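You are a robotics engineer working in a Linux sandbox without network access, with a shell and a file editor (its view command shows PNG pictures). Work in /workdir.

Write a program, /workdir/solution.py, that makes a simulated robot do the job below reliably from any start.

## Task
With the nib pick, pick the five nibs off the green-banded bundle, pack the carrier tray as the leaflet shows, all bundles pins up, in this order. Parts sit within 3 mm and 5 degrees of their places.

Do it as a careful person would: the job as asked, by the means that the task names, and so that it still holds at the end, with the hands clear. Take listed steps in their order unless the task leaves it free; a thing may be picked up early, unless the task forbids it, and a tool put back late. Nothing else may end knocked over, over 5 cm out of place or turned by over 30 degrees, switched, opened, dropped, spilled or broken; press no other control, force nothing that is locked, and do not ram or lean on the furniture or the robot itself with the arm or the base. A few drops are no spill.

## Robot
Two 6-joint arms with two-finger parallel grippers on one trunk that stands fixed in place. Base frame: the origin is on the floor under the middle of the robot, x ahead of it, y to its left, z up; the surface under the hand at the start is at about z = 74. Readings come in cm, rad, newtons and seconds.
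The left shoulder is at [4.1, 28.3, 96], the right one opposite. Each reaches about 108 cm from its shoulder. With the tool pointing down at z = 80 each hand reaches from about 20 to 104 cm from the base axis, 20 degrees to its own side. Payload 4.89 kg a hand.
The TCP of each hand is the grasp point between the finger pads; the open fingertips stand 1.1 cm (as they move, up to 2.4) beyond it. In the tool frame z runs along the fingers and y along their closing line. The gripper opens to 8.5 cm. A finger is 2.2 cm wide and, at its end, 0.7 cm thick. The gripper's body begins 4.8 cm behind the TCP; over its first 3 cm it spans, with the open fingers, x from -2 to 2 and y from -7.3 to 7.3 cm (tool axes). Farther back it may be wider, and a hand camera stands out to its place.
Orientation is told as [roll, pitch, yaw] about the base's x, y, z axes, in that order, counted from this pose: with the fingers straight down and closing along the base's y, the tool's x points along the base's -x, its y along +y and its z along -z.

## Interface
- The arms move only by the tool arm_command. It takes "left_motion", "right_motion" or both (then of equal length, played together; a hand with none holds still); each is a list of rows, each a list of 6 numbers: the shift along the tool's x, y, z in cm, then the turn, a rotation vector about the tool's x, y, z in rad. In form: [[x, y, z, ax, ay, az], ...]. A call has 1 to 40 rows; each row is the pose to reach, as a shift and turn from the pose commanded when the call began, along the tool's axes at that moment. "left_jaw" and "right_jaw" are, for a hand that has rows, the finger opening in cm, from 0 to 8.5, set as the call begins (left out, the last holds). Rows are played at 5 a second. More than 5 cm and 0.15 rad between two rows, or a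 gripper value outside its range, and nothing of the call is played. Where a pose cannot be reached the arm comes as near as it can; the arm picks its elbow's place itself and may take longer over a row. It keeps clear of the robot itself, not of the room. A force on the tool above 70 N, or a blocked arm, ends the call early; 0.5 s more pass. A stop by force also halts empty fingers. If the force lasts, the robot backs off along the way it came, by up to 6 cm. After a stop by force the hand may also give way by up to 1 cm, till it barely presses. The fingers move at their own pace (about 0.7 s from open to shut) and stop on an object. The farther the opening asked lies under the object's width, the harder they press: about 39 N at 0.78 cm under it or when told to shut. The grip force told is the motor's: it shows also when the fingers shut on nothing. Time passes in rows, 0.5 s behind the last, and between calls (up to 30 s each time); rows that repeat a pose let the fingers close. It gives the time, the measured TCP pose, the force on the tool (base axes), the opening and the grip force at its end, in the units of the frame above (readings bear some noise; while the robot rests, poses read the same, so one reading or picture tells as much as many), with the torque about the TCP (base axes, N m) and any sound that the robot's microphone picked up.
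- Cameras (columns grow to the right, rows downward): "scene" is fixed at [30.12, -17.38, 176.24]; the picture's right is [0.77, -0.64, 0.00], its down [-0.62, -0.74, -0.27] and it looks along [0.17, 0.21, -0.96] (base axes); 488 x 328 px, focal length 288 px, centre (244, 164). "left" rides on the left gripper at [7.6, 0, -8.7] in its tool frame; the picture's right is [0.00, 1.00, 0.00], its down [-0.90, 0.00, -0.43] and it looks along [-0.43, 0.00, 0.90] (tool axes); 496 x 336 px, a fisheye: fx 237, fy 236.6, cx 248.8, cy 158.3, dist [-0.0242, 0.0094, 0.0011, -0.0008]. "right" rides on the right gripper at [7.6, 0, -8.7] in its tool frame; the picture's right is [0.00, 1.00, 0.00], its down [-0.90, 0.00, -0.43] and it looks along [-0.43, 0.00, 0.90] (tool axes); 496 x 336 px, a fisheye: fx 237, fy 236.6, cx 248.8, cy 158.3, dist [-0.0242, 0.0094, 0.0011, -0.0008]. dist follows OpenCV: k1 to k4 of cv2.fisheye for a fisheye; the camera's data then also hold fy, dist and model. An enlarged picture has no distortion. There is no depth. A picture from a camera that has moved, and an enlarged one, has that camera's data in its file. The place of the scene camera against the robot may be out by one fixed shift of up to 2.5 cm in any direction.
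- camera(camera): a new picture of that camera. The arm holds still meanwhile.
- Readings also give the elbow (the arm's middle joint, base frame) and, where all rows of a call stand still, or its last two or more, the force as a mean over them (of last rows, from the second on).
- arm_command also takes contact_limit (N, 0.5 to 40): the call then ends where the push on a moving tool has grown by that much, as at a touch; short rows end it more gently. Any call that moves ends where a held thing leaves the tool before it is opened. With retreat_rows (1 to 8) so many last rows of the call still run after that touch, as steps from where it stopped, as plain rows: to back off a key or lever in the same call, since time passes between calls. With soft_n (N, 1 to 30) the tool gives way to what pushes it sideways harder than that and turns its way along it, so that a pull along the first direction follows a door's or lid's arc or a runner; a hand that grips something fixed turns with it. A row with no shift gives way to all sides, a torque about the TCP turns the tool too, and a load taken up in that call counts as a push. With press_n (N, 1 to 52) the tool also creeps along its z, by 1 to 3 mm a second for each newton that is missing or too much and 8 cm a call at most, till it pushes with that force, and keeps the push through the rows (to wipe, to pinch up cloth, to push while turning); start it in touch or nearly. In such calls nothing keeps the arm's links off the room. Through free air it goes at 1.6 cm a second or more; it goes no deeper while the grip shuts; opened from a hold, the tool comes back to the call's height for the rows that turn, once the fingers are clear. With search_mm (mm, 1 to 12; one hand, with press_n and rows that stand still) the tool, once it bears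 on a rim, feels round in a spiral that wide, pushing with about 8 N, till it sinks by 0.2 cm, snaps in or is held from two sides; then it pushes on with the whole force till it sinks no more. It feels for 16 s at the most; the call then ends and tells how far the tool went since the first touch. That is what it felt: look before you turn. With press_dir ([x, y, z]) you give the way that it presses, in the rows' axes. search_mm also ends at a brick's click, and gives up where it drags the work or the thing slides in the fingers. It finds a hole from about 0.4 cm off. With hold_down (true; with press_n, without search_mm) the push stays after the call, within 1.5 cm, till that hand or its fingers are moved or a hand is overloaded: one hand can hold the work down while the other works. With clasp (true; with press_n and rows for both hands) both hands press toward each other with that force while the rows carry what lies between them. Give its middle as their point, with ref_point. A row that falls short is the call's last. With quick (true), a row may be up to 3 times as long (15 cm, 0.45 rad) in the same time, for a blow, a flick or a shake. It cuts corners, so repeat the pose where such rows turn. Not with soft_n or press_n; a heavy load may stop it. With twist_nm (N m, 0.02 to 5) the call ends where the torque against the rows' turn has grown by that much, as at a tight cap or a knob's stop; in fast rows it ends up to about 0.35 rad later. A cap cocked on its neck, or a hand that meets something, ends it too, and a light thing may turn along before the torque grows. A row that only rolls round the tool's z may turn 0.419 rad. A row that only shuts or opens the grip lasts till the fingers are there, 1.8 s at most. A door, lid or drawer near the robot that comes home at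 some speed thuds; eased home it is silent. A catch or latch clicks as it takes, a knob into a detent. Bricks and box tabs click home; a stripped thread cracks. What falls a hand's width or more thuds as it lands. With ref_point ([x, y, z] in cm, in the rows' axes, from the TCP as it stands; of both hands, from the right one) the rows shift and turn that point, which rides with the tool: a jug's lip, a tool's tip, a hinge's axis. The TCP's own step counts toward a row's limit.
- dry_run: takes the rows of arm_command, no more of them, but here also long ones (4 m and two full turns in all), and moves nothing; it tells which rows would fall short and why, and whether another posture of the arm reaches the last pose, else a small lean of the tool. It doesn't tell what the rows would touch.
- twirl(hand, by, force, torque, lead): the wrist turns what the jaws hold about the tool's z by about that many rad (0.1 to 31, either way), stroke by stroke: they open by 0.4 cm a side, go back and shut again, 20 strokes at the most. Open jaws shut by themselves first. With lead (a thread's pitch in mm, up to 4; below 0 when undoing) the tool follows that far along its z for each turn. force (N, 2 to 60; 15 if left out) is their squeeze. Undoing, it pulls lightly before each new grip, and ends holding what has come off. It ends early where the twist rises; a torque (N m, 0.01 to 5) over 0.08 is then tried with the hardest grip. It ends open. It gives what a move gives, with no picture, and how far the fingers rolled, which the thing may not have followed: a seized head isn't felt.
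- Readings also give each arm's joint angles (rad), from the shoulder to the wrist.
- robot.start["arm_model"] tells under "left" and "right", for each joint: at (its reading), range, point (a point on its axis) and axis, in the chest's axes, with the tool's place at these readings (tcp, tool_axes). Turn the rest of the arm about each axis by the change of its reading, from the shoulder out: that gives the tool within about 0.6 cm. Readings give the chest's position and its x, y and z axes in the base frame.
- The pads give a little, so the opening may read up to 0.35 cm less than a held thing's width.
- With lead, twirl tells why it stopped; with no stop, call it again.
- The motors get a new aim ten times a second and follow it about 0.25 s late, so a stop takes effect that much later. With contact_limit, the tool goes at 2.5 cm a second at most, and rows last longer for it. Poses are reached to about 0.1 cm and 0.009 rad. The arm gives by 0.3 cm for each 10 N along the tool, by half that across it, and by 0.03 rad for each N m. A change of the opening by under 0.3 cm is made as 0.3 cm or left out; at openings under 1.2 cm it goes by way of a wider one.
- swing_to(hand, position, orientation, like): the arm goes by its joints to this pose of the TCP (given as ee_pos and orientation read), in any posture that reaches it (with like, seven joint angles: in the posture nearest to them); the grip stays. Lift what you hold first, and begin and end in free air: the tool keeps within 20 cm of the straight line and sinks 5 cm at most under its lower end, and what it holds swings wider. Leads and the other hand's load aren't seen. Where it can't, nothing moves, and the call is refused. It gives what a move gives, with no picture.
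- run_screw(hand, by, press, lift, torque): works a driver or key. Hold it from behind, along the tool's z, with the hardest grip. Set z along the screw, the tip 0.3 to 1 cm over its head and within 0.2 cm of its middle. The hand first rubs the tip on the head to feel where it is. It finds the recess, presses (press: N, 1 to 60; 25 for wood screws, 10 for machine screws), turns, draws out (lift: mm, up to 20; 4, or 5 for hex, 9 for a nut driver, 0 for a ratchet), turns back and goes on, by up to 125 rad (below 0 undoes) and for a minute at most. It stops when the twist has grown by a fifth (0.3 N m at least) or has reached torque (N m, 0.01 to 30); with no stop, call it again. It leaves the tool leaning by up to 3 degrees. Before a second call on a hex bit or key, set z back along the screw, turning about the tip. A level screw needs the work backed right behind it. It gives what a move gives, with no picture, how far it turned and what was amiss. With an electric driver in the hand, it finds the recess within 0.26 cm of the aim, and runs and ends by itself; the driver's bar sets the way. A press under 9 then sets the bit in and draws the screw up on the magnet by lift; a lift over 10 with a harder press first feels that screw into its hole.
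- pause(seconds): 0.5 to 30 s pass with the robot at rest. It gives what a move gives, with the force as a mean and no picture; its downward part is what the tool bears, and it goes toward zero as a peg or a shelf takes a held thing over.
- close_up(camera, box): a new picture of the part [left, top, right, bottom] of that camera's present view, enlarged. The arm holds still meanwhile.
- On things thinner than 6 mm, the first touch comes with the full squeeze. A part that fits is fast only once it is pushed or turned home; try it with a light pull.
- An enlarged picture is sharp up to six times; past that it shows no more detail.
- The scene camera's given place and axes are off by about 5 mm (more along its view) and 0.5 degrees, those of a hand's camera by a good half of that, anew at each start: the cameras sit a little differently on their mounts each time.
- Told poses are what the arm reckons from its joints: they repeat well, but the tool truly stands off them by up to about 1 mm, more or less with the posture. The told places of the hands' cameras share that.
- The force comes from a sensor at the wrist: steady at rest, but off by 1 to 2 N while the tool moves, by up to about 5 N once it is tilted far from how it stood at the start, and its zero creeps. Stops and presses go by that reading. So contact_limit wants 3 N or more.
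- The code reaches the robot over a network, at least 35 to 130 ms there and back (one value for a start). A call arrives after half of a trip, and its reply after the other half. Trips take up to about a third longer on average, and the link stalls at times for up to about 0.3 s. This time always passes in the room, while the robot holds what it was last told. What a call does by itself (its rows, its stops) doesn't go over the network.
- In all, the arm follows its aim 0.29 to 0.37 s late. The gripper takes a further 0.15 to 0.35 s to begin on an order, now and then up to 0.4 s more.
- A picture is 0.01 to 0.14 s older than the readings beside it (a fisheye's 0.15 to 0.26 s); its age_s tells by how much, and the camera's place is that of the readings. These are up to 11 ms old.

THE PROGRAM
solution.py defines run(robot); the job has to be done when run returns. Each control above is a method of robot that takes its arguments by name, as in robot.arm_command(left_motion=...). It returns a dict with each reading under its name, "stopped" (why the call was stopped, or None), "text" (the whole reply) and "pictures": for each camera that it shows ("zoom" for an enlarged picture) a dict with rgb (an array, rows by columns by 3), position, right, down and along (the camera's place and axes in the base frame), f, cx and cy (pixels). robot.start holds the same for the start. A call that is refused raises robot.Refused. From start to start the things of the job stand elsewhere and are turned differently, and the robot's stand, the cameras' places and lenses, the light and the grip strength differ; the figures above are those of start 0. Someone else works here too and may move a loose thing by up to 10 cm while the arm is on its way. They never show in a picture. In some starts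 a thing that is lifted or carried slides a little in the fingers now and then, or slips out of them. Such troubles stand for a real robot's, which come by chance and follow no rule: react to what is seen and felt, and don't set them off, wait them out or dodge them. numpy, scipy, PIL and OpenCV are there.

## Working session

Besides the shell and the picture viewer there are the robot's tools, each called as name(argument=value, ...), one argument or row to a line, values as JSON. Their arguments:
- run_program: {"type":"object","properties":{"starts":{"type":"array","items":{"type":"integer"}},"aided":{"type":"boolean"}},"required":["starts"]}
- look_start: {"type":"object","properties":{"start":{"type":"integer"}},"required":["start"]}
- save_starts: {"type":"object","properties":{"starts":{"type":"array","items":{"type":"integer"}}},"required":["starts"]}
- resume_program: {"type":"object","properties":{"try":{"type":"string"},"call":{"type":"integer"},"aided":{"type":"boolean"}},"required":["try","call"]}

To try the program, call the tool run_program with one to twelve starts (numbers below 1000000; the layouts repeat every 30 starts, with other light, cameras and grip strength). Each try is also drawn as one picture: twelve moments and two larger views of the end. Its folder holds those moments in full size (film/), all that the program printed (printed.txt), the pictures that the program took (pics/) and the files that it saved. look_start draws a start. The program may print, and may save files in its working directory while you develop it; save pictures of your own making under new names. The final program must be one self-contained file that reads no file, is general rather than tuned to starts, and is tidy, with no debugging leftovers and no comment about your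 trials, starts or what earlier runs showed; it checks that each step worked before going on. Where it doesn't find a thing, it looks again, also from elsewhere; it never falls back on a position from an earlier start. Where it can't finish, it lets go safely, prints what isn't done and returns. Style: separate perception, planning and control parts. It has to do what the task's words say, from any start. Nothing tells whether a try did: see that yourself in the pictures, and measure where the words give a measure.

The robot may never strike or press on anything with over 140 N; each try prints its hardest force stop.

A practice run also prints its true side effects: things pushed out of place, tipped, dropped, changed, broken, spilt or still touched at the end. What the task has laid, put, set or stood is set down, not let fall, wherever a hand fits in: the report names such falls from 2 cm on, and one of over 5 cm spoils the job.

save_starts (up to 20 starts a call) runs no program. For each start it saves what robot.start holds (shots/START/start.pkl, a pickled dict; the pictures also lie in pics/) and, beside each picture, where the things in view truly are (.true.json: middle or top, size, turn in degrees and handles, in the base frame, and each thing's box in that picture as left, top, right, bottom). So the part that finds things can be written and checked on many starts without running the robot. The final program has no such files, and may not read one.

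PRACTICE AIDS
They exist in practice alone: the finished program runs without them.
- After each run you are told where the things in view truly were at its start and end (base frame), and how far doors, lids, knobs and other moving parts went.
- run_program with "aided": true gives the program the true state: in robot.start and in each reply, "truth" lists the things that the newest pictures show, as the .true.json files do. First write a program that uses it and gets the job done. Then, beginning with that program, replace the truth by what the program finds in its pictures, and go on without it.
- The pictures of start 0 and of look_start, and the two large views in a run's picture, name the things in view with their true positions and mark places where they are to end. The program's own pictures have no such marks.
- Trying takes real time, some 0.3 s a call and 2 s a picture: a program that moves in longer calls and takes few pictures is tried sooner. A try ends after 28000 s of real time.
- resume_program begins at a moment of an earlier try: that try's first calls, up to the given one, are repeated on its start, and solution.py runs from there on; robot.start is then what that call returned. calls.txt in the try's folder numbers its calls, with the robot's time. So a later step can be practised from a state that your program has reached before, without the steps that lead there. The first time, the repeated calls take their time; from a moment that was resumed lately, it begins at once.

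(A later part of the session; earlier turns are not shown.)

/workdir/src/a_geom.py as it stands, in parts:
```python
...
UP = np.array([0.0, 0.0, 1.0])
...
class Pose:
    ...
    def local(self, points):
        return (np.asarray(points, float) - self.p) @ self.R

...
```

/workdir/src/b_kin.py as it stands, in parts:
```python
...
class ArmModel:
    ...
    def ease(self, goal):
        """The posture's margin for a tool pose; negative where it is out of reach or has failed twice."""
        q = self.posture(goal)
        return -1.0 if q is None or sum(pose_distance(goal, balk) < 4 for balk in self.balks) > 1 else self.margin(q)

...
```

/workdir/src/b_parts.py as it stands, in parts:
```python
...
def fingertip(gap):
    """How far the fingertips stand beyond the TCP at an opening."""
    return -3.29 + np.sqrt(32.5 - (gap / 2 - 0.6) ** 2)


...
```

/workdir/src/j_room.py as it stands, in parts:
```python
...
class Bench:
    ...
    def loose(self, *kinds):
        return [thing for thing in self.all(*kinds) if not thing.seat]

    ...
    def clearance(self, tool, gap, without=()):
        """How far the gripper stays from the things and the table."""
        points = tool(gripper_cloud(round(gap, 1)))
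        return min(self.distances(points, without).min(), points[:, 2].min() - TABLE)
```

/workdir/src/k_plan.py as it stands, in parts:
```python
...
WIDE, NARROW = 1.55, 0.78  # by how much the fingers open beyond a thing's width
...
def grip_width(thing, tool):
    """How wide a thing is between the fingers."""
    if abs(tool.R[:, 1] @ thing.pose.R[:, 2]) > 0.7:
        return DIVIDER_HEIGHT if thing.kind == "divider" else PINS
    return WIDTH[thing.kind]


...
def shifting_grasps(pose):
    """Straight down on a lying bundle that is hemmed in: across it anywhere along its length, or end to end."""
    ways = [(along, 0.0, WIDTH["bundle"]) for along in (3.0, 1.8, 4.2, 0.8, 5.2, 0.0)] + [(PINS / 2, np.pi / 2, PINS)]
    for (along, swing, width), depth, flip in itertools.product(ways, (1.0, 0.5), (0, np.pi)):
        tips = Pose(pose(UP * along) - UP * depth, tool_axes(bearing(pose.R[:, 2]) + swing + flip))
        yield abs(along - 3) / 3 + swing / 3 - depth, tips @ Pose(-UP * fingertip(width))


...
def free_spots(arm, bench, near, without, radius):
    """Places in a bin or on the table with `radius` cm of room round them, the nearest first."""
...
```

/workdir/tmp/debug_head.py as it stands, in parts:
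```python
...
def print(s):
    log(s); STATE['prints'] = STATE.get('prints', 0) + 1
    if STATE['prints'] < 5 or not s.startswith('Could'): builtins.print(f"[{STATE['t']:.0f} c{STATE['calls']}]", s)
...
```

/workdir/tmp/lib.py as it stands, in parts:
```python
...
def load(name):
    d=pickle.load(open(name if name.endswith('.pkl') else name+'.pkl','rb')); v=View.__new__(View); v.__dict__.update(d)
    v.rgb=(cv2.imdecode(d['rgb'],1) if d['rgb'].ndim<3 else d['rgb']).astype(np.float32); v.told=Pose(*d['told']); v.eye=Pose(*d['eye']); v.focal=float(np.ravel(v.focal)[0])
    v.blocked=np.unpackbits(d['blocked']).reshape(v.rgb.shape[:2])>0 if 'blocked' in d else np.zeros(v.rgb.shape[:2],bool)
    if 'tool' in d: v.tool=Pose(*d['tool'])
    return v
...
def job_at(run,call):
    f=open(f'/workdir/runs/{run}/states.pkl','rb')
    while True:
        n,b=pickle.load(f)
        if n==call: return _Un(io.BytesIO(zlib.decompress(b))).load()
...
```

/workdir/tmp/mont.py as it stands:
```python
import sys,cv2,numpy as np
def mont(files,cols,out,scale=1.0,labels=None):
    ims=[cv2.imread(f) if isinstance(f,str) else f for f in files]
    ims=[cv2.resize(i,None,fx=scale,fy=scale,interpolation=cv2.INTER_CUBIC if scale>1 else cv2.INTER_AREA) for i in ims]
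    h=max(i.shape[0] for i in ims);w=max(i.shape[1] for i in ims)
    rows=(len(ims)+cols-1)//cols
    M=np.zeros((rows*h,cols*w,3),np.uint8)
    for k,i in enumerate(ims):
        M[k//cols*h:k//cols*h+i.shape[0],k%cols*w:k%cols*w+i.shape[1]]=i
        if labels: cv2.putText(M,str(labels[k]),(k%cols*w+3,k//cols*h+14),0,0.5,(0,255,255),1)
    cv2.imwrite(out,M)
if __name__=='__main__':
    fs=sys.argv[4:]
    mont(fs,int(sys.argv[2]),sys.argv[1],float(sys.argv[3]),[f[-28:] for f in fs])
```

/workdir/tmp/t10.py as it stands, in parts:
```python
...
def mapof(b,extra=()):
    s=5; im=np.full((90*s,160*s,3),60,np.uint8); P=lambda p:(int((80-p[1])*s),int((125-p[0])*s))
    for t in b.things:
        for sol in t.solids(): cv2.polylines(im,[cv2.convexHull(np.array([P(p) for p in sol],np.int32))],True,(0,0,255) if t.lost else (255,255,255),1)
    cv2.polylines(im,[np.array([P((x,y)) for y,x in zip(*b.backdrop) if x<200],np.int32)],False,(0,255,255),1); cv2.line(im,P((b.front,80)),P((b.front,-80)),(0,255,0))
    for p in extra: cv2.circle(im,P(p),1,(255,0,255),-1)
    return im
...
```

```bash
cd /workdir && for s in 51; do echo "== $s"; grep -vE "reply|refit|change|view" runs/025_start$s/log.txt | cut -c1-190 | tail -62; done; cat tmp/debug_head.py | head -70
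```

```text
== 51
[1422 c635 v148]   at persist:2660 > pack_bundles:2788 > pack_bundle:2762 > stand_up:2462 > put_down:2429 > set_down:2400 > travel:2060 > dropping_fly:2913
[1437 c643 v152] fallen bundle [ 57.351 -27.439  76.231] 89.0 1.0 0.89
[1437 c643 v152] round bundle LEVEL [ 56.7 -24.2  76.3] t90 (err 0.11 t90) STEREO [ 56.7 -24.1  76.3] t89 (err 0.19 t90)
[1437 c643 v152] level 1 perched []
[1437 c643 v152] looked for bundle [ 56.128 -24.141  76.   ] 0.0 [([56.8, -24.6, 76.3], 0)]
[1437 c643 v152] take bundle [ 56.818 -24.633  76.3  ] [ 56.568 -23.306  77.1  ] [ 0.131 -0.695 -0.707] 4.8100000000000005
[1455 c649 v153] gap 4.04
[1470 c654 v153] set down bundle [ 55.205 -24.629  74.3  ] 0.06
[1475 c657 v153] take bundle [ 55.159 -24.675  77.25 ] [ 55.159 -24.675  80.83 ] [ 0.  0. -1.] 5.58
[1487 c662 v154] gap 4.08
[1502 c668 v156] inserted 0.01
[1502 c668 v156] lowered bundle 0.01
[1509 c674 v158] misfit bundle 0.11
[1509 c674 v158] STEP fit the hood
[1513 c677 v160] take hood [ 76.887 -16.38   74.   ] [ 76.887 -16.38   80.974] [ 0.  0. -1.] 4.05
[1524 c682 v161] gap 2.6
[1526 c683 v161] Could not yet fit the hood: the hood slipped out of the right hand.
[1526 c683 v161]   at persist:2660 > fit_hood:2805 > fetch:2390 > take:2380 > move:2032 > follow:2029 > play:2007 > feel_load:2016
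[1538 c691 v165] fallen hood [ 76.94  -16.295  73.909] 0.0 0.93 0.97
[1538 c691 v165] round hood LEVEL [ 76.9 -16.3  77.2] t0 (err 0.12 t0) STEREO [ 77.  -16.3  77.2] t0 (err 0.13 t0)
[1538 c691 v165] level 1 perched []
[1538 c691 v165] looked for hood [ 76.978 -16.296  76.   ] 0.0 [([76.9, -16.3, 74.0], 0)]
[1545 c694 v167] take hood [ 76.943 -16.299  74.   ] [ 76.943 -16.299  80.974] [ 0.  0. -1.] 4.05
[1556 c699 v168] gap 2.6
[1565 c703 v168] Could not yet fit the hood: the hood slipped out of the right hand.
[1565 c703 v168]   at persist:2660 > fit_hood:2805 > seat:2508 > hover:2494 > travel:2060 > dropping_fly:2913
[1576 c711 v172] round hood LEVEL STEREO
[1576 c711 v172] level 0 perched []
[1576 c711 v172] looked for hood [75.351  4.419 76.   ] 0.0 []
[1589 c719 v176] round hood LEVEL STEREO
[1589 c719 v176] level 0 perched []
[1589 c719 v176] looked for hood [83.351  4.419 76.   ] 0.0 []
[1613 c728 v180] round hood LEVEL STEREO
[1613 c728 v180] level 0 perched []
[1613 c728 v180] looked for hood [75.351 12.419 76.   ] 0.0 []
[1631 c736 v184] round hood LEVEL STEREO
[1631 c736 v184] level 0 perched []
[1631 c736 v184] looked for hood [67.351  4.419 76.   ] 0.0 []
[1647 c744 v188] fallen hood [76.253 -0.372 78.091] 26.0 0.52 0.87
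[1647 c744 v188] round hood LEVEL STEREO [76.  -1.8 81. ] t26 (err 0.06 t25)
[1647 c744 v188] level 0 perched []
[1647 c744 v188] looked for hood [75.351 -3.581 76.   ] 0.0 [([76.3, -0.4, 78.1], 1)]
[1647 c744 v188] take hood [76.253 -0.372 78.091] [75.788 -3.343 84.383] [ 0.067  0.426 -0.902] 4.05
[1663 c749 v188] gap 2.6
[1665 c750 v188] Could not yet fit the hood: there is no room to put the hood down.
[1665 c750 v188]   at persist:2659 > restore_order:2682 > straighten:2436 > put_down:2428
[1665 c750 v188] Could not yet fit the hood: there is no room to put the hood down.
[1665 c750 v188]   at persist:2659 > restore_order:2676 > put_down:2428
[1665 c750 v188] Could not yet fit the hood: there is no room to put the hood down.
[1665 c750 v188]   at persist:2659 > restore_order:2676 > put_down:2428
[1665 c750 v188] Could not yet fit the hood: there is no room to put the hood down.
[1665 c750 v188]   at persist:2659 > restore_order:2676 > put_down:2428
[1665 c750 v188] Could not yet fit the hood: there is no room to put the hood down.
[1665 c750 v188]   at persist:2659 > restore_order:2676 > put_down:2428
[1665 c750 v188] Could not yet fit the hood: there is no room to put the hood down.
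[1665 c750 v188]   at persist:2659 > restore_order:2676 > put_down:2428
[1665 c750 v188] Could not yet fit the hood: there is no room to put the hood down.
[1665 c750 v188]   at persist:2659 > restore_order:2676 > put_down:2428
[1665 c750 v188] Could not yet fit the hood: there is no room to put the hood down.
[1665 c750 v188]   at persist:2659 > restore_order:2676 > put_down:2428
[1678 c755 v188] Not done: fit the hood; leave the pick on its rest
[1678 c755 v188] real 2614 cpu 215


# debugging aids
import pickle, traceback, time
np.set_printoptions(precision=3, suppress=True, linewidth=170)
STATE = dict(t=0, calls=0, views=0, truth=[])
NAMES = {"bundle": "picked tube bundle", "green bundle": "green-banded bundle", "divider": "slotted divider", "pick": "nib pick", "hood": "dust hood", "tray": "carrier tray"}
import builtins
def log(*a):
    with open('log.txt', 'a') as f: builtins.print(f"[{STATE['t']:.0f} c{STATE['calls']} v{STATE['views']}]", *a, file=f)
def print(s):
    log(s); STATE['prints'] = STATE.get('prints', 0) + 1
    if STATE['prints'] < 5 or not s.startswith('Could'): builtins.print(f"[{STATE['t']:.0f} c{STATE['calls']}]", s)
def log_trace():
    tb = traceback.extract_tb(__import__("sys").exc_info()[2]); log("  at", " > ".join(f"{f.name}:{f.lineno}" for f in tb))
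def log_reply(hand, reply, stopped, miss):
    STATE['t'] = reply['t']; STATE['calls'] += 1
    extra = [l for l in reply['text'].split('\n') if l and not l.startswith(('left_', 'right_', 'chest', 't:'))]
    if stopped or (extra and any(k in ' '.join(extra).lower() for k in ('sound', 'thud', 'click'))):
        log("   reply", hand.name, stopped and stopped.replace("the force on the tool changed by as much as was asked; the commanded pose now lies on the row's line, as far along as the tool got", "CONTACT"), miss[:3], hand.force, hand.gap, ' | '.join(extra)[:260] if stopped == 'fell short' or not stopped else [e for e in extra if 'ound' in e])
def log_view(hand, v):
    STATE['calls'] += 1; STATE['views'] += 1
    d = dict(v.__dict__); d['rgb'] = cv2.imencode('.png', v.rgb.astype(np.uint8))[1]
    for k in ('told', 'eye', 'tool'): d[k] = (d[k].p, d[k].R)
    d['blocked'] = np.packbits(v.blocked); d['gap'] = hand.gap
    d['truth'] = STATE['truth'] = hand.robot.last.get('truth') or []
    d['things'] = [(t.kind, t.pose.p, t.pose.R, t.lost, t.seat is not None, t is hand.load) for t in hand.bench.things]
    d['held'] = (hand.held.p, hand.held.R) if hand.load else None
    pickle.dump(d, open(f"v{STATE['views']:03d}.pkl", 'wb'))
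def log_change(thing, pose):
    tw = thing.pose.twist_to(pose); mid = pose([0, 0, 3.39]) if thing.kind in BUNDLES else pose.p
    T = [t for t in STATE['truth'] if t['name'] == NAMES[thing.kind]]; s = ''
    if T:
        t = min(T, key=lambda t: np.linalg.norm(np.array(t['centre']) - mid))
        s = f"vs truth {(mid - t['centre']).round(2)} yaw {np.degrees(pose.yaw):.1f}/{t['yaw']} tilt {np.degrees(np.arccos(min(1, abs(pose.R[2, 2])))):.1f}/{t.get('tilt')}"
    log("  seen", thing.kind, mid.round(2), "change", (pose.p - thing.pose.p).round(2), np.degrees(tw[3:]).round(1), s)
import io, zlib, base64
class Packer(pickle.Pickler):
    def persistent_id(self, o):
        if isinstance(o, Spy) or isinstance(o, View): return ('none', '')
        if isinstance(o, type) and o.__module__ == Pose.__module__: return ('class', o.__name__)
        if isinstance(o, type) and issubclass(o, Exception): return ('none', '')
        if isinstance(o, np.ndarray) and o.ndim == 3 and o.size > 1e5: return ('array', o.shape)
class Unpacker(pickle.Unpickler):
    def persistent_load(self, pid): return {'none': lambda a: None, 'class': lambda a: globals()[a], 'array': lambda a: np.zeros(a, np.uint8)}[pid[0]](pid[1])
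def snapshot():
    job = STATE.get('job')
    if job:
        f = io.BytesIO(); Packer(f).dump(job)
        with open('states.pkl', 'ab') as g: pickle.dump((STATE['calls'], zlib.compress(f.getvalue())), g)
class Spy:
    def __init__(self, robot): self._r, self.last = robot, {}
    def __getattr__(self, n):
        a = getattr(self._r, n)
        if n in ('close_up', 'camera', 'arm_command'):
            def f(**k):
                snapshot(); r = a(**k)
                if n != 'arm_command': self.last = r
                return r
            return f
        return a
SAVED = None
def experiment(job):
    steps = job.steps()[1:]; job.steps = lambda: steps; STATE['job'] = None; job.run()
def run(robot):
    t0 = time.time(); robot = Spy(robot)
    if SAVED:
        job = Unpacker(io.BytesIO(zlib.decompress(base64.b64decode(SAVED)))).load()
        job.troubles = (Trouble, robot.Refused, ValueError); job.scout.panoramas = []
        for h in job.hands.values(): h.robot, h.jaw = robot, None
```

```bash
cd /workdir && grep -n "def job_at" -A14 tmp/lib.py; cat tmp/t10.py | head -30; for s in 31; do echo "== $s"; grep -vE "reply|refit|change|view" runs/025_start$s/log.txt | cut -c1-190 | tail -42 | head -22; done
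```

```text
60:def job_at(run,call):
61-    f=open(f'/workdir/runs/{run}/states.pkl','rb')
62-    while True:
63-        n,b=pickle.load(f)
64-        if n==call: return _Un(io.BytesIO(zlib.decompress(b))).load()
65-def log_change(*a): pass
66-def log_round(*a): pass
from lib import *
import time
def mapof(b,extra=()):
    s=5; im=np.full((90*s,160*s,3),60,np.uint8); P=lambda p:(int((80-p[1])*s),int((125-p[0])*s))
    for t in b.things:
        for sol in t.solids(): cv2.polylines(im,[cv2.convexHull(np.array([P(p) for p in sol],np.int32))],True,(0,0,255) if t.lost else (255,255,255),1)
    cv2.polylines(im,[np.array([P((x,y)) for y,x in zip(*b.backdrop) if x<200],np.int32)],False,(0,255,255),1); cv2.line(im,P((b.front,80)),P((b.front,-80)),(0,255,0))
    for p in extra: cv2.circle(im,P(p),1,(255,0,255),-1)
    return im
if __name__=='__main__':
  ims=[]
  for run,call in (('024_start48',180),('024_start58',414)):
    j=job_at(run,call); h=j.hands['left']; b=j.bench; t=h.load
    sp=free_spots(h.arm,b,t.middle,[t],3.0); print(len(sp),h.held.p,h.held.R.round(2))
    ims.append(mapof(b,sp[:150]))
  j=job_at('024_start52',536); b=j.bench; t=[t for t in b.loose('bundle')][0]; print(t.middle,t.margin,t.pose.R[:,2]); ims.append(mapof(b))
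  for c,tool in shifting_grasps(t.pose):
    op=grip_width(t,tool)+NARROW; print(round(c,2),round(j.hands['right'].arm.ease(tool),2),round(b.clearance(tool,op,[t]),2),end=' | ')
  ims.append(np.zeros_like(ims[0])); cv2.imwrite('tmp/o.png',np.vstack([np.hstack(ims[:2]),np.hstack(ims[2:])]))
== 31
[363 c185 v54] level 1 perched []
[363 c185 v54] looked for pick [58.048 -6.199 76.   ] 0.0 [([61.8, -7.3, 74.6], 0)]
[372 c187 v55] take pick [61.819 -7.344 74.55 ] [61.814 -7.044 76.56 ] [ 0.  0. -1.] 2.59
[386 c193 v56] gap 1.04
[396 c197 v56] set down pick [58.002 -6.242 75.7  ] 0.05
[405 c202 v57] STEP fit the dividers
[405 c202 v57] take divider [76.957 24.066 76.1  ] [76.957 24.066 78.593] [ 0.  0. -1.] 1.85
[422 c208 v58] gap 0.27
[442 c216 v60] inserted -0.01
[442 c216 v60] lowered divider -0.01
[449 c222 v62] misfit divider 0.02
[449 c222 v62] take divider [80.38  24.187 76.1  ] [80.38  24.187 78.593] [ 0.  0. -1.] 1.85
[465 c228 v63] gap 0.27
[473 c232 v63] Could not yet fit the dividers: the divider slipped out of the left hand.
[473 c232 v63]   at persist:2660 > pack_dividers:2757 > seat:2508 > hover:2494 > travel:2060 > dropping_fly:2913
[487 c240 v67] fallen divider [77.061 20.149 75.91 ] 92.0 0.67 0.74
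[487 c240 v67] fallen divider [77.061 20.149 75.91 ] 92.0 0.67 0.74
[487 c240 v67] round divider LEVEL STEREO [77.1 20.1 75.9] t92 (err 0.08 t93) [77.1 20.1 75.9] t92 (err 0.08 t93)
[487 c240 v67] level 0 perched []
[487 c240 v67] looked for divider [78.685 14.733 76.   ] 0.0 [([87.3, 23.9, 76.1], 0), ([77.1, 20.1, 75.9], 1), ([81.4, 1.7, 76.3], 0), ([83.8, 24.2, 76.1], 0)]
[487 c240 v67] take divider [77.061 20.149 75.91 ] [74.774 13.628 78.849] [-0.027 -0.165 -0.986] 5.35
[528 c244 v67] gap 3.81
```

```bash
cd /workdir && for s in 35; do echo "== $s"; grep -vE "refit|change|view|  at " runs/025_start$s/log.txt | cut -c1-170 | awk '/right hand\./{f=1} f' | awk '/^\[11[0-9][0-9]|^\[1[2-9][0-9][0-9]/' | head -70; done
```

```text
== 35
[1107 c533 v126] gap 4.07
[1115 c537 v126] Could not yet pack the eight other bundles: the bundle slipped out of the right hand.
[1126 c545 v130] fallen bundle [75.51  -4.917 76.602] 95.0 0.99 0.88
[1126 c545 v130] fallen bundle [ 70.83  -17.792  76.254] 90.0 1.0 0.74
[1126 c545 v130] fallen bundle [ 70.823 -17.786  76.212] 90.0 1.0 0.78
[1126 c545 v130] fallen bundle [79.281  0.732 75.115] 30.0 0.58 0.57
[1126 c545 v130] round bundle LEVEL [78.2 -7.1 76. ] t90 (err 0.26 t97) STEREO [78.2 -7.  76.3] t95 (err 0.11 t97) [ 70.9 -14.4  76.2] t90 (err 0.10 t90) [ 70.9 -14.4  76
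[1126 c545 v130] level 1 perched []
[1126 c545 v130] looked for bundle [75.136  1.945 76.   ] 0.0 [([77.3, 12.8, 77.3], 0), ([81.2, 10.0, 77.3], 0), ([74.3, 9.1, 77.4], 0), ([85.3, 6.9, 77.3], 0), ([79.3, -
[1126 c545 v130] take bundle [ 62.441 -23.852  76.3  ] [ 62.419 -25.202  77.1  ] [ 0.011  0.707 -0.707] 5.58
[1146 c551 v131] gap 4.03
[1161 c556 v131]    reply right stopped in row 11 (right hand): CONTACT [-0.653 -0.049 -0.564] [2.3 2.  2.1] 4.03 []
[1161 c556 v131] set down bundle [ 63.848 -23.831  74.3  ] 0.03
[1166 c559 v131] take bundle [ 63.919 -23.892  77.25 ] [ 63.919 -23.892  80.83 ] [ 0.  0. -1.] 5.58
[1177 c564 v132] gap 4.07
[1192 c570 v134]    reply right stopped in row 30 (right hand): CONTACT [-0.065 -0.002 -0.989] [ 0.2 -0.2  1.3] 4.07 []
[1192 c570 v134] inserted 0.16
[1192 c570 v134] lowered bundle 0.16
[1198 c576 v136] misfit bundle 0.05
[1198 c576 v136] take bundle [ 70.929 -14.803  76.3  ] [ 70.945 -13.453  77.1  ] [-0.008 -0.707 -0.707] 5.58
[1214 c582 v137] gap 4.03
[1228 c587 v137]    reply right stopped in row 13 (right hand): CONTACT [-0.576  0.039 -0.586] [2.  1.5 0.8] 4.03 []
[1228 c587 v137] set down bundle [ 69.384 -14.809  74.3  ] 0.0
[1233 c590 v137] take bundle [ 69.377 -14.782  77.25 ] [ 69.377 -14.782  80.83 ] [ 0.  0. -1.] 5.58
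[1244 c595 v138] gap 4.07
[1257 c601 v140]    reply right stopped in row 30 (right hand): CONTACT [-0.005  0.08  -1.   ] [-0.5  0.1  0.8] 4.07 []
[1257 c601 v140] inserted 0.12
[1257 c601 v140] lowered bundle 0.12
[1263 c607 v142] misfit bundle 0.06
[1263 c607 v142] Could not yet pack the eight other bundles: the right hand has no way to grasp the bundle.
[1282 c615 v146] fallen bundle [75.494 -4.924 76.486] 94.0 0.99 0.91
[1282 c615 v146] fallen bundle [75.498  2.14  80.397] 174.0 0.58 0.84
[1282 c615 v146] fallen bundle [75.504  2.078 80.427] 175.0 0.53 0.82
[1282 c615 v146] fallen bundle [82.472  3.19  80.422] 175.0 0.53 0.64
[1282 c615 v146] fallen bundle [79.367 -0.997 80.487] 178.0 0.63 0.79
[1282 c615 v146] round bundle LEVEL [78.5 -7.2 76. ] t90 (err 0.44 t96) STEREO [78.2 -7.  76.2] t94 (err 0.07 t96) [79.3 -1.1 77.1] t178 (err 0.71 t0) [75.3  1.9 77. ] t1
[1282 c615 v146] level 1 perched []
[1282 c615 v146] looked for bundle [77.793 -6.812 76.   ] 0.0 [([81.2, 9.9, 77.3], 0), ([74.3, 9.0, 77.3], 0), ([85.3, 6.9, 77.3], 0), ([79.3, -1.1, 77.3], 0), ([78.1, -6
[1282 c615 v146] Could not yet pack the eight other bundles: the right hand has no way to grasp the bundle.
[1307 c623 v150] fallen bundle [75.473 -4.934 76.522] 95.0 0.99 0.9
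[1307 c623 v150] fallen bundle [76.134  2.478 79.895] 139.0 0.54 0.37
[1307 c623 v150] fallen bundle [76.091  2.425 79.983] 141.0 0.53 0.38
[1307 c623 v150] fallen bundle [82.436  3.14  80.436] 176.0 0.55 0.62
[1307 c623 v150] round bundle LEVEL [78.4 -7.1 76. ] t90 (err 0.34 t96) STEREO [78.2 -7.  76.3] t95 (err 0.09 t96)
[1307 c623 v150] level 1 perched []
[1307 c623 v150] looked for bundle [78.12  -6.916 76.   ] 0.0 [([81.2, 9.9, 77.3], 0), ([74.3, 9.0, 77.3], 0), ([85.3, 6.9, 77.3], 0), ([79.3, -1.1, 77.3], 0), ([78.0, -6
[1307 c623 v150] Could not yet pack the eight other bundles: the right hand has no way to grasp the bundle.
[1328 c631 v154] fallen bundle [75.493 -4.948 76.476] 94.0 0.99 0.9
[1328 c631 v154] fallen bundle [75.553  1.911 80.49 ] 175.0 0.53 0.76
[1328 c631 v154] fallen bundle [75.561  2.137 80.381] 173.0 0.57 0.81
[1328 c631 v154] fallen bundle [82.428  3.119 80.394] 178.0 0.54 0.66
[1328 c631 v154] round bundle LEVEL [78.4 -7.2 76. ] t90 (err 0.42 t96) STEREO [78.2 -7.  76.2] t94 (err 0.09 t96) [75.2  1.9 77. ] t173 (err 0.79 t0)
[1328 c631 v154] level 1 perched []
[1328 c631 v154] looked for bundle [78.034 -6.834 76.   ] 0.0 [([81.2, 9.9, 77.3], 0), ([74.3, 9.0, 77.3], 0), ([85.3, 6.9, 77.3], 0), ([79.3, -1.1, 77.3], 0), ([78.1, -6
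[1328 c631 v154] Could not yet pack the eight other bundles: the right hand has no way to grasp the bundle.
[1352 c639 v158] fallen bundle [75.481 -4.9   76.568] 96.0 0.99 0.92
[1352 c639 v158] fallen bundle [75.47   2.128 80.423] 175.0 0.56 0.79
[1352 c639 v158] fallen bundle [75.529  2.163 80.413] 175.0 0.56 0.82
[1352 c639 v158] fallen bundle [82.275  3.001 80.564] 179.0 0.53 0.6
[1352 c639 v158] round bundle LEVEL [78.4 -7.1 76. ] t90 (err 0.37 t96) STEREO [78.2 -6.9 76.2] t96 (err 0.06 t96) [75.3  2.  77. ] t175 (err 0.76 t0) [75.2  1.9 77. ] t1
[1352 c639 v158] level 1 perched []
[1352 c639 v158] looked for bundle [78.094 -6.91  76.   ] 0.0 [([81.2, 9.9, 77.3], 0), ([74.3, 9.0, 77.3], 0), ([85.3, 6.9, 77.3], 0), ([79.3, -1.1, 77.3], 0), ([78.1, -6
[1352 c639 v158] Could not yet pack the eight other bundles: the right hand has no way to grasp the bundle.
[1376 c647 v162] fallen bundle [75.488 -4.948 76.632] 95.0 0.99 0.89
[1376 c647 v162] fallen bundle [75.516  1.801 80.685] 175.0 0.51 0.77
[1376 c647 v162] fallen bundle [75.44   2.019 80.64 ] 177.0 0.57 0.82
[1376 c647 v162] fallen bundle [82.406  3.016 80.617] 177.0 0.53 0.62
[1376 c647 v162] round bundle LEVEL [78.4 -7.1 76. ] t90 (err 0.39 t96) STEREO [78.2 -7.  76.4] t95 (err 0.17 t96) [75.3  1.9 77.3] t177 (err 0.55 t0)
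[1376 c647 v162] level 1 perched []
[1376 c647 v162] looked for bundle [78.063 -6.865 76.   ] 0.0 [([81.2, 9.9, 77.3], 0), ([74.3, 9.0, 77.3], 0), ([85.3, 6.9, 77.3], 0), ([79.3, -1.1, 77.3], 0), ([78.1, -6
```

```bash
cd /workdir && cat > tmp/t11.py <<'EOF'
from lib import *
from t10 import mapof
ims=[]
for run,call,hn in (('025_start51',750,'right'),('025_start31',245,'left')):
    j=job_at(run,call); h=j.hands[hn]; b=j.bench; t=h.load
    sp=free_spots(h.arm,b,t.middle,[t],9.0 if t.kind=='hood' else 3.0); print(len(sp),h.held.p,h.held.R.round(2), h.held.local(UP*fingertip(3.8)))
    ims.append(mapof(b,sp))
j=job_at('025_start35',607); b=j.bench; t=[t for t in b.loose('bundle')][0]; print(t.middle,t.margin,t.pose.R[:,2]); ims.append(mapof(b))
for c,tool in shifting_grasps(t.pose):
    op=grip_width(t,tool)+NARROW; print(round(c,2),round(j.hands['right'].arm.ease(tool),2),round(b.clearance(tool,op,[t]),2),end=' | ')
v=load('025_start35/v143'); im=np.zeros_like(ims[0]); im[:450,:450]=cv2.resize(v.rgb[...,::-1].astype(np.uint8),(450,450)); ims.append(im)
cv2.imwrite('tmp/o.png',np.vstack([np.hstack(ims[:2]),np.hstack(ims[2:])]))
EOF
python3 tmp/t11.py;  grep -vE "refit|change|view|  at " runs/025_start58/log.txt | cut -c1-200 | awk '/slipped out of the left/{f=1} f' | head -60
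```

```text
[543 c261 v64] Could not yet fit the dividers: the divider slipped out of the left hand.
[562 c269 v68] fallen divider [82.482 13.388 76.944] 95.0 0.88 0.95
[562 c269 v68] fallen divider [82.482 13.388 76.944] 95.0 0.88 0.95
[562 c269 v68] round divider LEVEL STEREO [82.5 13.4 76.9] t95 (err 0.05 t95) [82.5 13.4 76.9] t95 (err 0.05 t95)
[562 c269 v68] level 0 perched []
[562 c269 v68] looked for divider [79.553 11.647 76.   ] 0.0 [([82.5, 13.4, 76.9], 1), ([83.8, 29.1, 76.1], 0)]
[562 c269 v68] take divider [82.482 13.388 76.944] [82.278 17.746 77.198] [-0.058 -0.352 -0.934] 5.35
[604 c274 v68] gap 3.78
[622 c279 v68] gap 0.27
[651 c288 v68]    reply right stopped in row 16 (right hand): CONTACT [ 0.048  0.048 -0.847] [-0.9  0.2 -0.1] 0.27 []
[651 c288 v68] set down divider [64.68   1.723 75.9  ] 0.03
[675 c300 v72] round divider LEVEL [64.8  1.8 76.1] t0 (err 0.22 t0) STEREO
[675 c300 v72] level 1 perched []
[675 c300 v72] looked for divider [64.755  1.732 76.   ] 0.0 [([64.8, 1.8, 76.1], 0)]
[675 c300 v72] take divider [64.755  1.784 76.1  ] [64.755  1.784 78.143] [ 0.  0. -1.] 1.85
[716 c305 v73] gap 0.27
[728 c312 v75]    reply right stopped in row 16 (right hand): CONTACT [-0.025 -0.026 -4.47 ] [-1.4 -0.3 -0.3] 0.27 []
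[728 c312 v75] inserted 3.55
[733 c314 v75]    reply right stopped in row 10 (right hand): CONTACT [-0.016  0.058 -4.46 ] [-0.1  0.   0.5] 0.27 []
[733 c314 v75] inserted 3.59
[737 c316 v75]    reply right stopped in row 9 (right hand): CONTACT [ 0.07 -0.05 -4.48] [-2.1 -0.9  1.4] 0.27 []
[737 c316 v75] inserted 3.65
[741 c318 v75]    reply right stopped in row 10 (right hand): CONTACT [-0.027 -0.008 -4.57 ] [-0.3 -1.2  0.8] 0.27 []
[741 c318 v75] inserted 3.68
[745 c320 v75]    reply right stopped in row 9 (right hand): CONTACT [-0.066  0.046 -4.76 ] [-0.7 -0.1  1.3] 0.27 []
[745 c320 v75] inserted 3.88
[749 c322 v75]    reply right stopped in row 9 (right hand): CONTACT [ 0.059 -0.009 -4.88 ] [-0.9  0.   0.5] 0.27 []
[749 c322 v75] inserted 3.96
[754 c324 v75]    reply right stopped in row 13 (right hand): CONTACT [-0.062 -0.114 -4.42 ] [-0.6 -0.7  0.6] 0.27 []
[754 c324 v75] inserted 3.58
[759 c326 v75]    reply right stopped in row 10 (right hand): CONTACT [ 0.094  0.042 -4.46 ] [-0.1 -0.1  0.8] 0.27 []
[759 c326 v75] inserted 3.62
[763 c328 v75]    reply right stopped in row 8 (right hand): CONTACT [-0.086 -0.004 -4.82 ] [-0.6 -0.5 -0.1] 0.27 []
[763 c328 v75] lowered divider 3.9
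[764 c329 v75] Could not yet fit the dividers: the divider does not go into its place.
[774 c332 v75]    reply right stopped in row 16 (right hand): CONTACT [ 0.07  -0.002 -0.81 ] [-0.5 -0.4  0.8] 0.27 []
[774 c332 v75] set down divider [ 70.535 -10.768  75.9  ] -0.01
[780 c335 v75] take divider [ 70.575 -10.819  75.9  ] [ 70.575 -10.819  77.943] [ 0.  0. -1.] 1.85
[791 c341 v76] gap 0.27
[803 c348 v78]    reply right stopped in row 16 (right hand): CONTACT [ 0.001  0.015 -4.48 ] [-1.6 -0.6 -0.1] 0.27 []
[803 c348 v78] inserted 3.56
[811 c350 v78]    reply right stopped in row 27 (right hand): CONTACT [ 0.029 -0.026 -0.85 ] [-1.2  0.   0.3] 0.27 []
[811 c350 v78] inserted -0.01
[811 c350 v78] lowered divider -0.01
[818 c356 v80] misfit divider 0.02
[818 c356 v80] take divider [91.695 25.215 76.1  ] [91.695 25.215 78.143] [ 0.  0. -1.] 1.85
[834 c362 v81] gap 0.27
[842 c366 v81] Could not yet fit the dividers: the divider slipped out of the left hand.
[858 c374 v85] fallen divider [80.739 19.566 75.403] 91.0 0.67 0.8
[858 c374 v85] fallen divider [80.739 19.566 75.403] 91.0 0.67 0.8
[858 c374 v85] round divider LEVEL STEREO [80.7 19.6 75.4] t91 (err 0.13 t94) [80.7 19.6 75.4] t91 (err 0.13 t94)
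[858 c374 v85] level 0 perched []
[858 c374 v85] looked for divider [82.991 12.146 76.   ] 0.0 [([87.2, 28.9, 76.1], 0), ([81.3, 1.5, 76.3], 0), ([83.8, 29.1, 76.1], 0), ([80.7, 19.6, 75.4], 1)]
[858 c374 v85] take divider [80.739 19.566 75.403] [77.74  25.856 78.204] [-0.041  0.141 -0.989] 5.35
[899 c378 v85] gap 3.78
[900 c379 v85] Could not yet fit the dividers: there is no room to put the divider down.
[900 c379 v85] Could not yet fit the dividers: there is no room to put the divider down.
[900 c379 v85] Could not yet fit the dividers: there is no room to put the divider down.
[900 c379 v85] Could not yet fit the dividers: there is no room to put the divider down.
[900 c379 v85] Could not yet fit the dividers: there is no room to put the divider down.Traceback (most recent call last):
  File "/workdir/tmp/t11.py", line 6, in <module>
    sp=free_spots(h.arm,b,t.middle,[t],9.0 if t.kind=='hood' else 3.0); print(len(sp),h.held.p,h.held.R.round(2), h.held.local(UP*fingertip(3.8)))
                          ^^^^^^^^
AttributeError: 'NoneType' object has no attribute 'middle'
```

View /workdir/tmp/o.png

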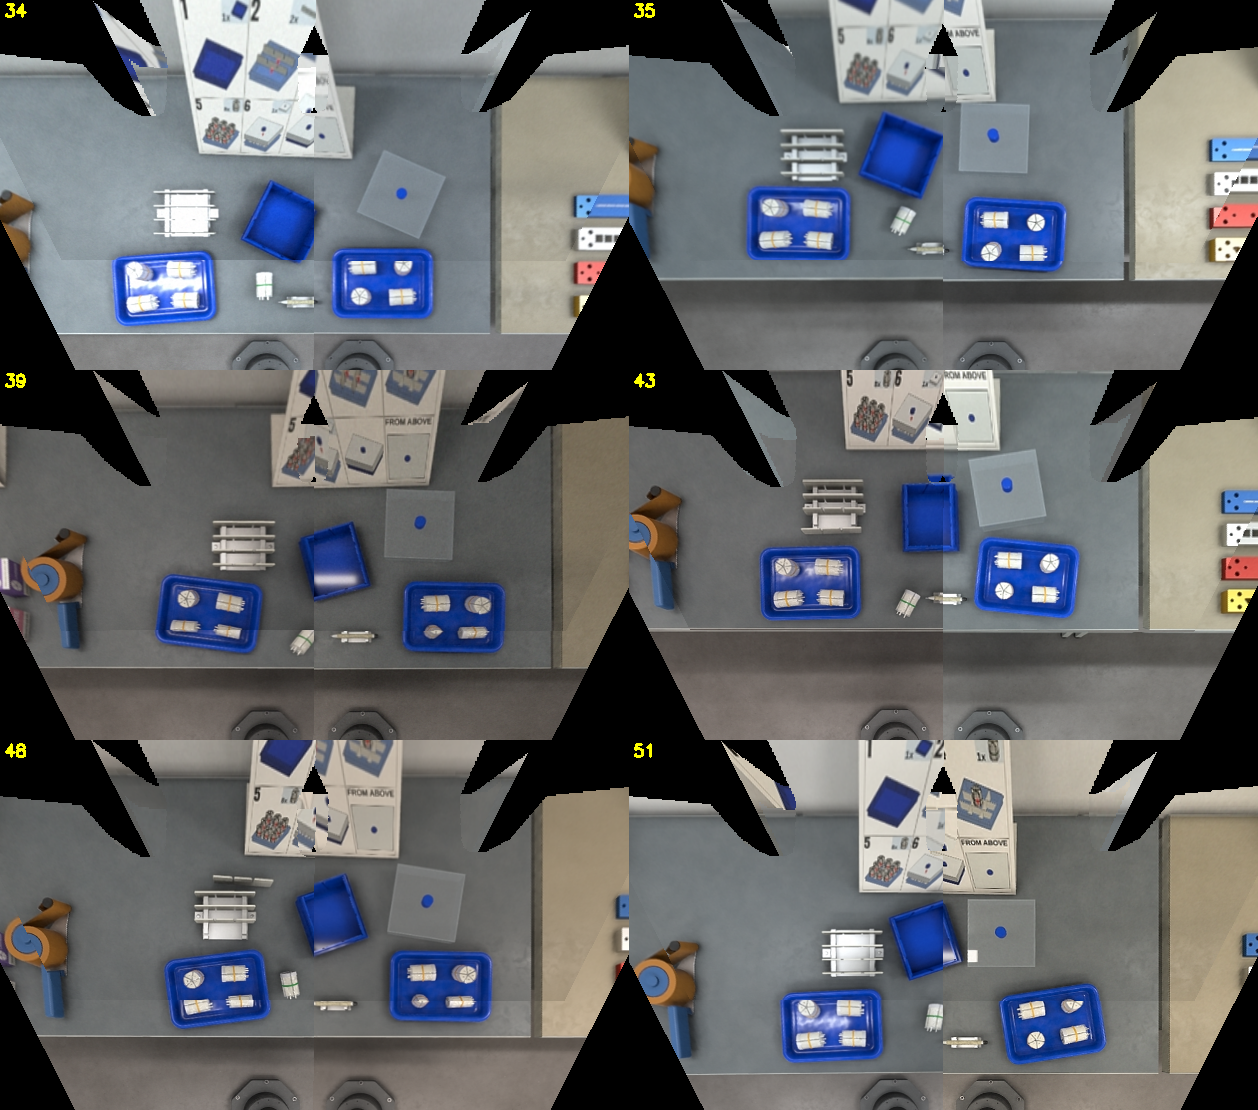

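```bash
cd /workdir && sed -i 's/h=j.hands\[hn\]/h=[h for h in j.hands.values() if h.load][0]; print(h.name)/' tmp/t11.py && python3 tmp/t11.py
```

```text
left
4 [ 0.02  -0.     7.028] [[ 0.  1. -0.]
 [ 1. -0.  0.]
 [-0. -0. -1.]] [-0.    -0.011  4.767]
left
156 [-7.322  0.     1.775] [[ 1.  0.  0.]
 [-0. -0.  1.]
 [ 0. -1. -0.]] [ 7.323 -0.482  0.   ]
[77.793 -6.812 76.   ] 0.05 [ 0.825 -0.565  0.   ]
-1.0 0.91 -1.03 | -1.0 0.8 -1.03 | -0.5 0.91 -0.62 | -0.5 0.8 -0.62 | -0.6 0.94 -1.07 | -0.6 0.81 -1.07 | -0.1 0.93 -0.65 | -0.1 0.81 -0.57 | -0.6 0.88 -0.83 | -0.6 0.79 -0.83 | -0.1 0.88 -0.49 | -0.1 0.79 -0.49 | -0.27 0.96 -0.99 | -0.27 0.82 -0.99 | 0.23 0.96 -0.65 | 0.23 0.82 -0.65 | -0.27 0.86 -0.21 | -0.27 0.78 -0.21 | 0.23 0.85 -0.21 | 0.23 0.78 -0.21 | 0.0 0.97 -1.07 | 0.0 0.83 -1.07 | 0.5 0.97 -0.62 | 0.5 0.83 -0.63 | -0.35 0.9 -0.19 | -0.35 0.6 -0.19 | 0.15 0.9 -0.19 | 0.15 0.6 -0.19 | Traceback (most recent call last):
  File "/workdir/tmp/t11.py", line 11, in <module>
    v=load('025_start35/v143'); im=np.zeros_like(ims[0]); im[:450,:450]=cv2.resize(v.rgb[...,::-1].astype(np.uint8),(450,450)); ims.append(im)
  File "/workdir/tmp/lib.py", line 12, in load
    d=pickle.load(open(name if name.endswith('.pkl') else name+'.pkl','rb')); v=View.__new__(View); v.__dict__.update(d)
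                  ~~~~^^^^^^^^^^^^^^^^^^^^^^^^^^^^^^^^^^^^^^^^^^^^^^^^^^^^^
FileNotFoundError: [Errno 2] No such file or directory: '025_start35/v143.pkl'
```

View /workdir/tmp/o.png

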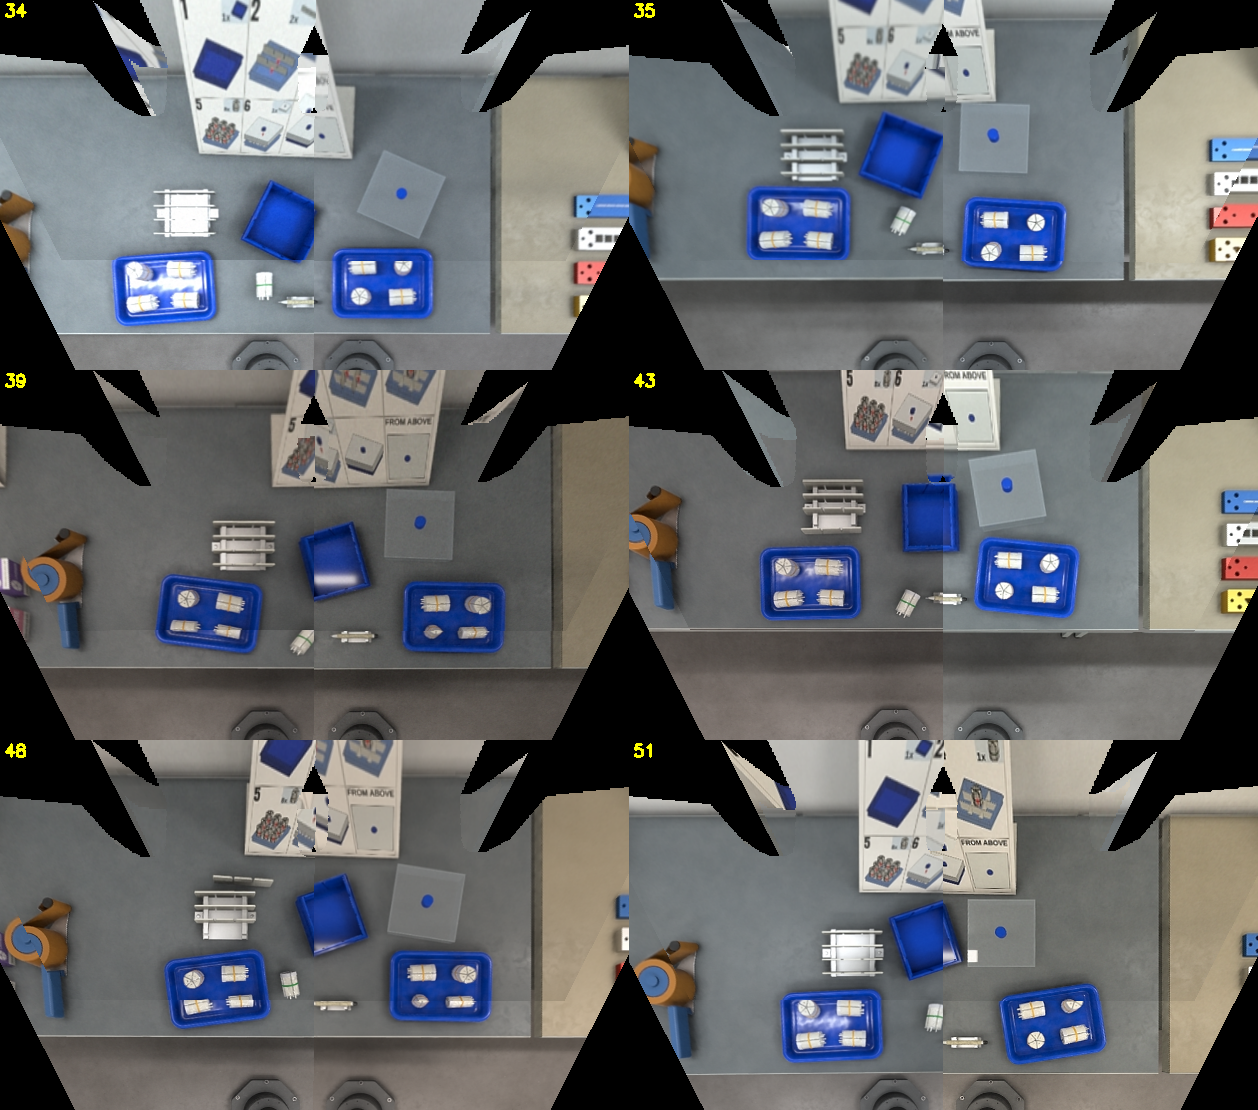

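```bash
cd /workdir && rm tmp/o.png; sed -i "s#load('025_start35/v143')#load('runs/025_start35/v143')#" tmp/t11.py && python3 tmp/t11.py >/dev/null && ls -la tmp/o.png
```

```text
-rw-r--r-- 1 agent agent 338643 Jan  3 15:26 tmp/o.png
```

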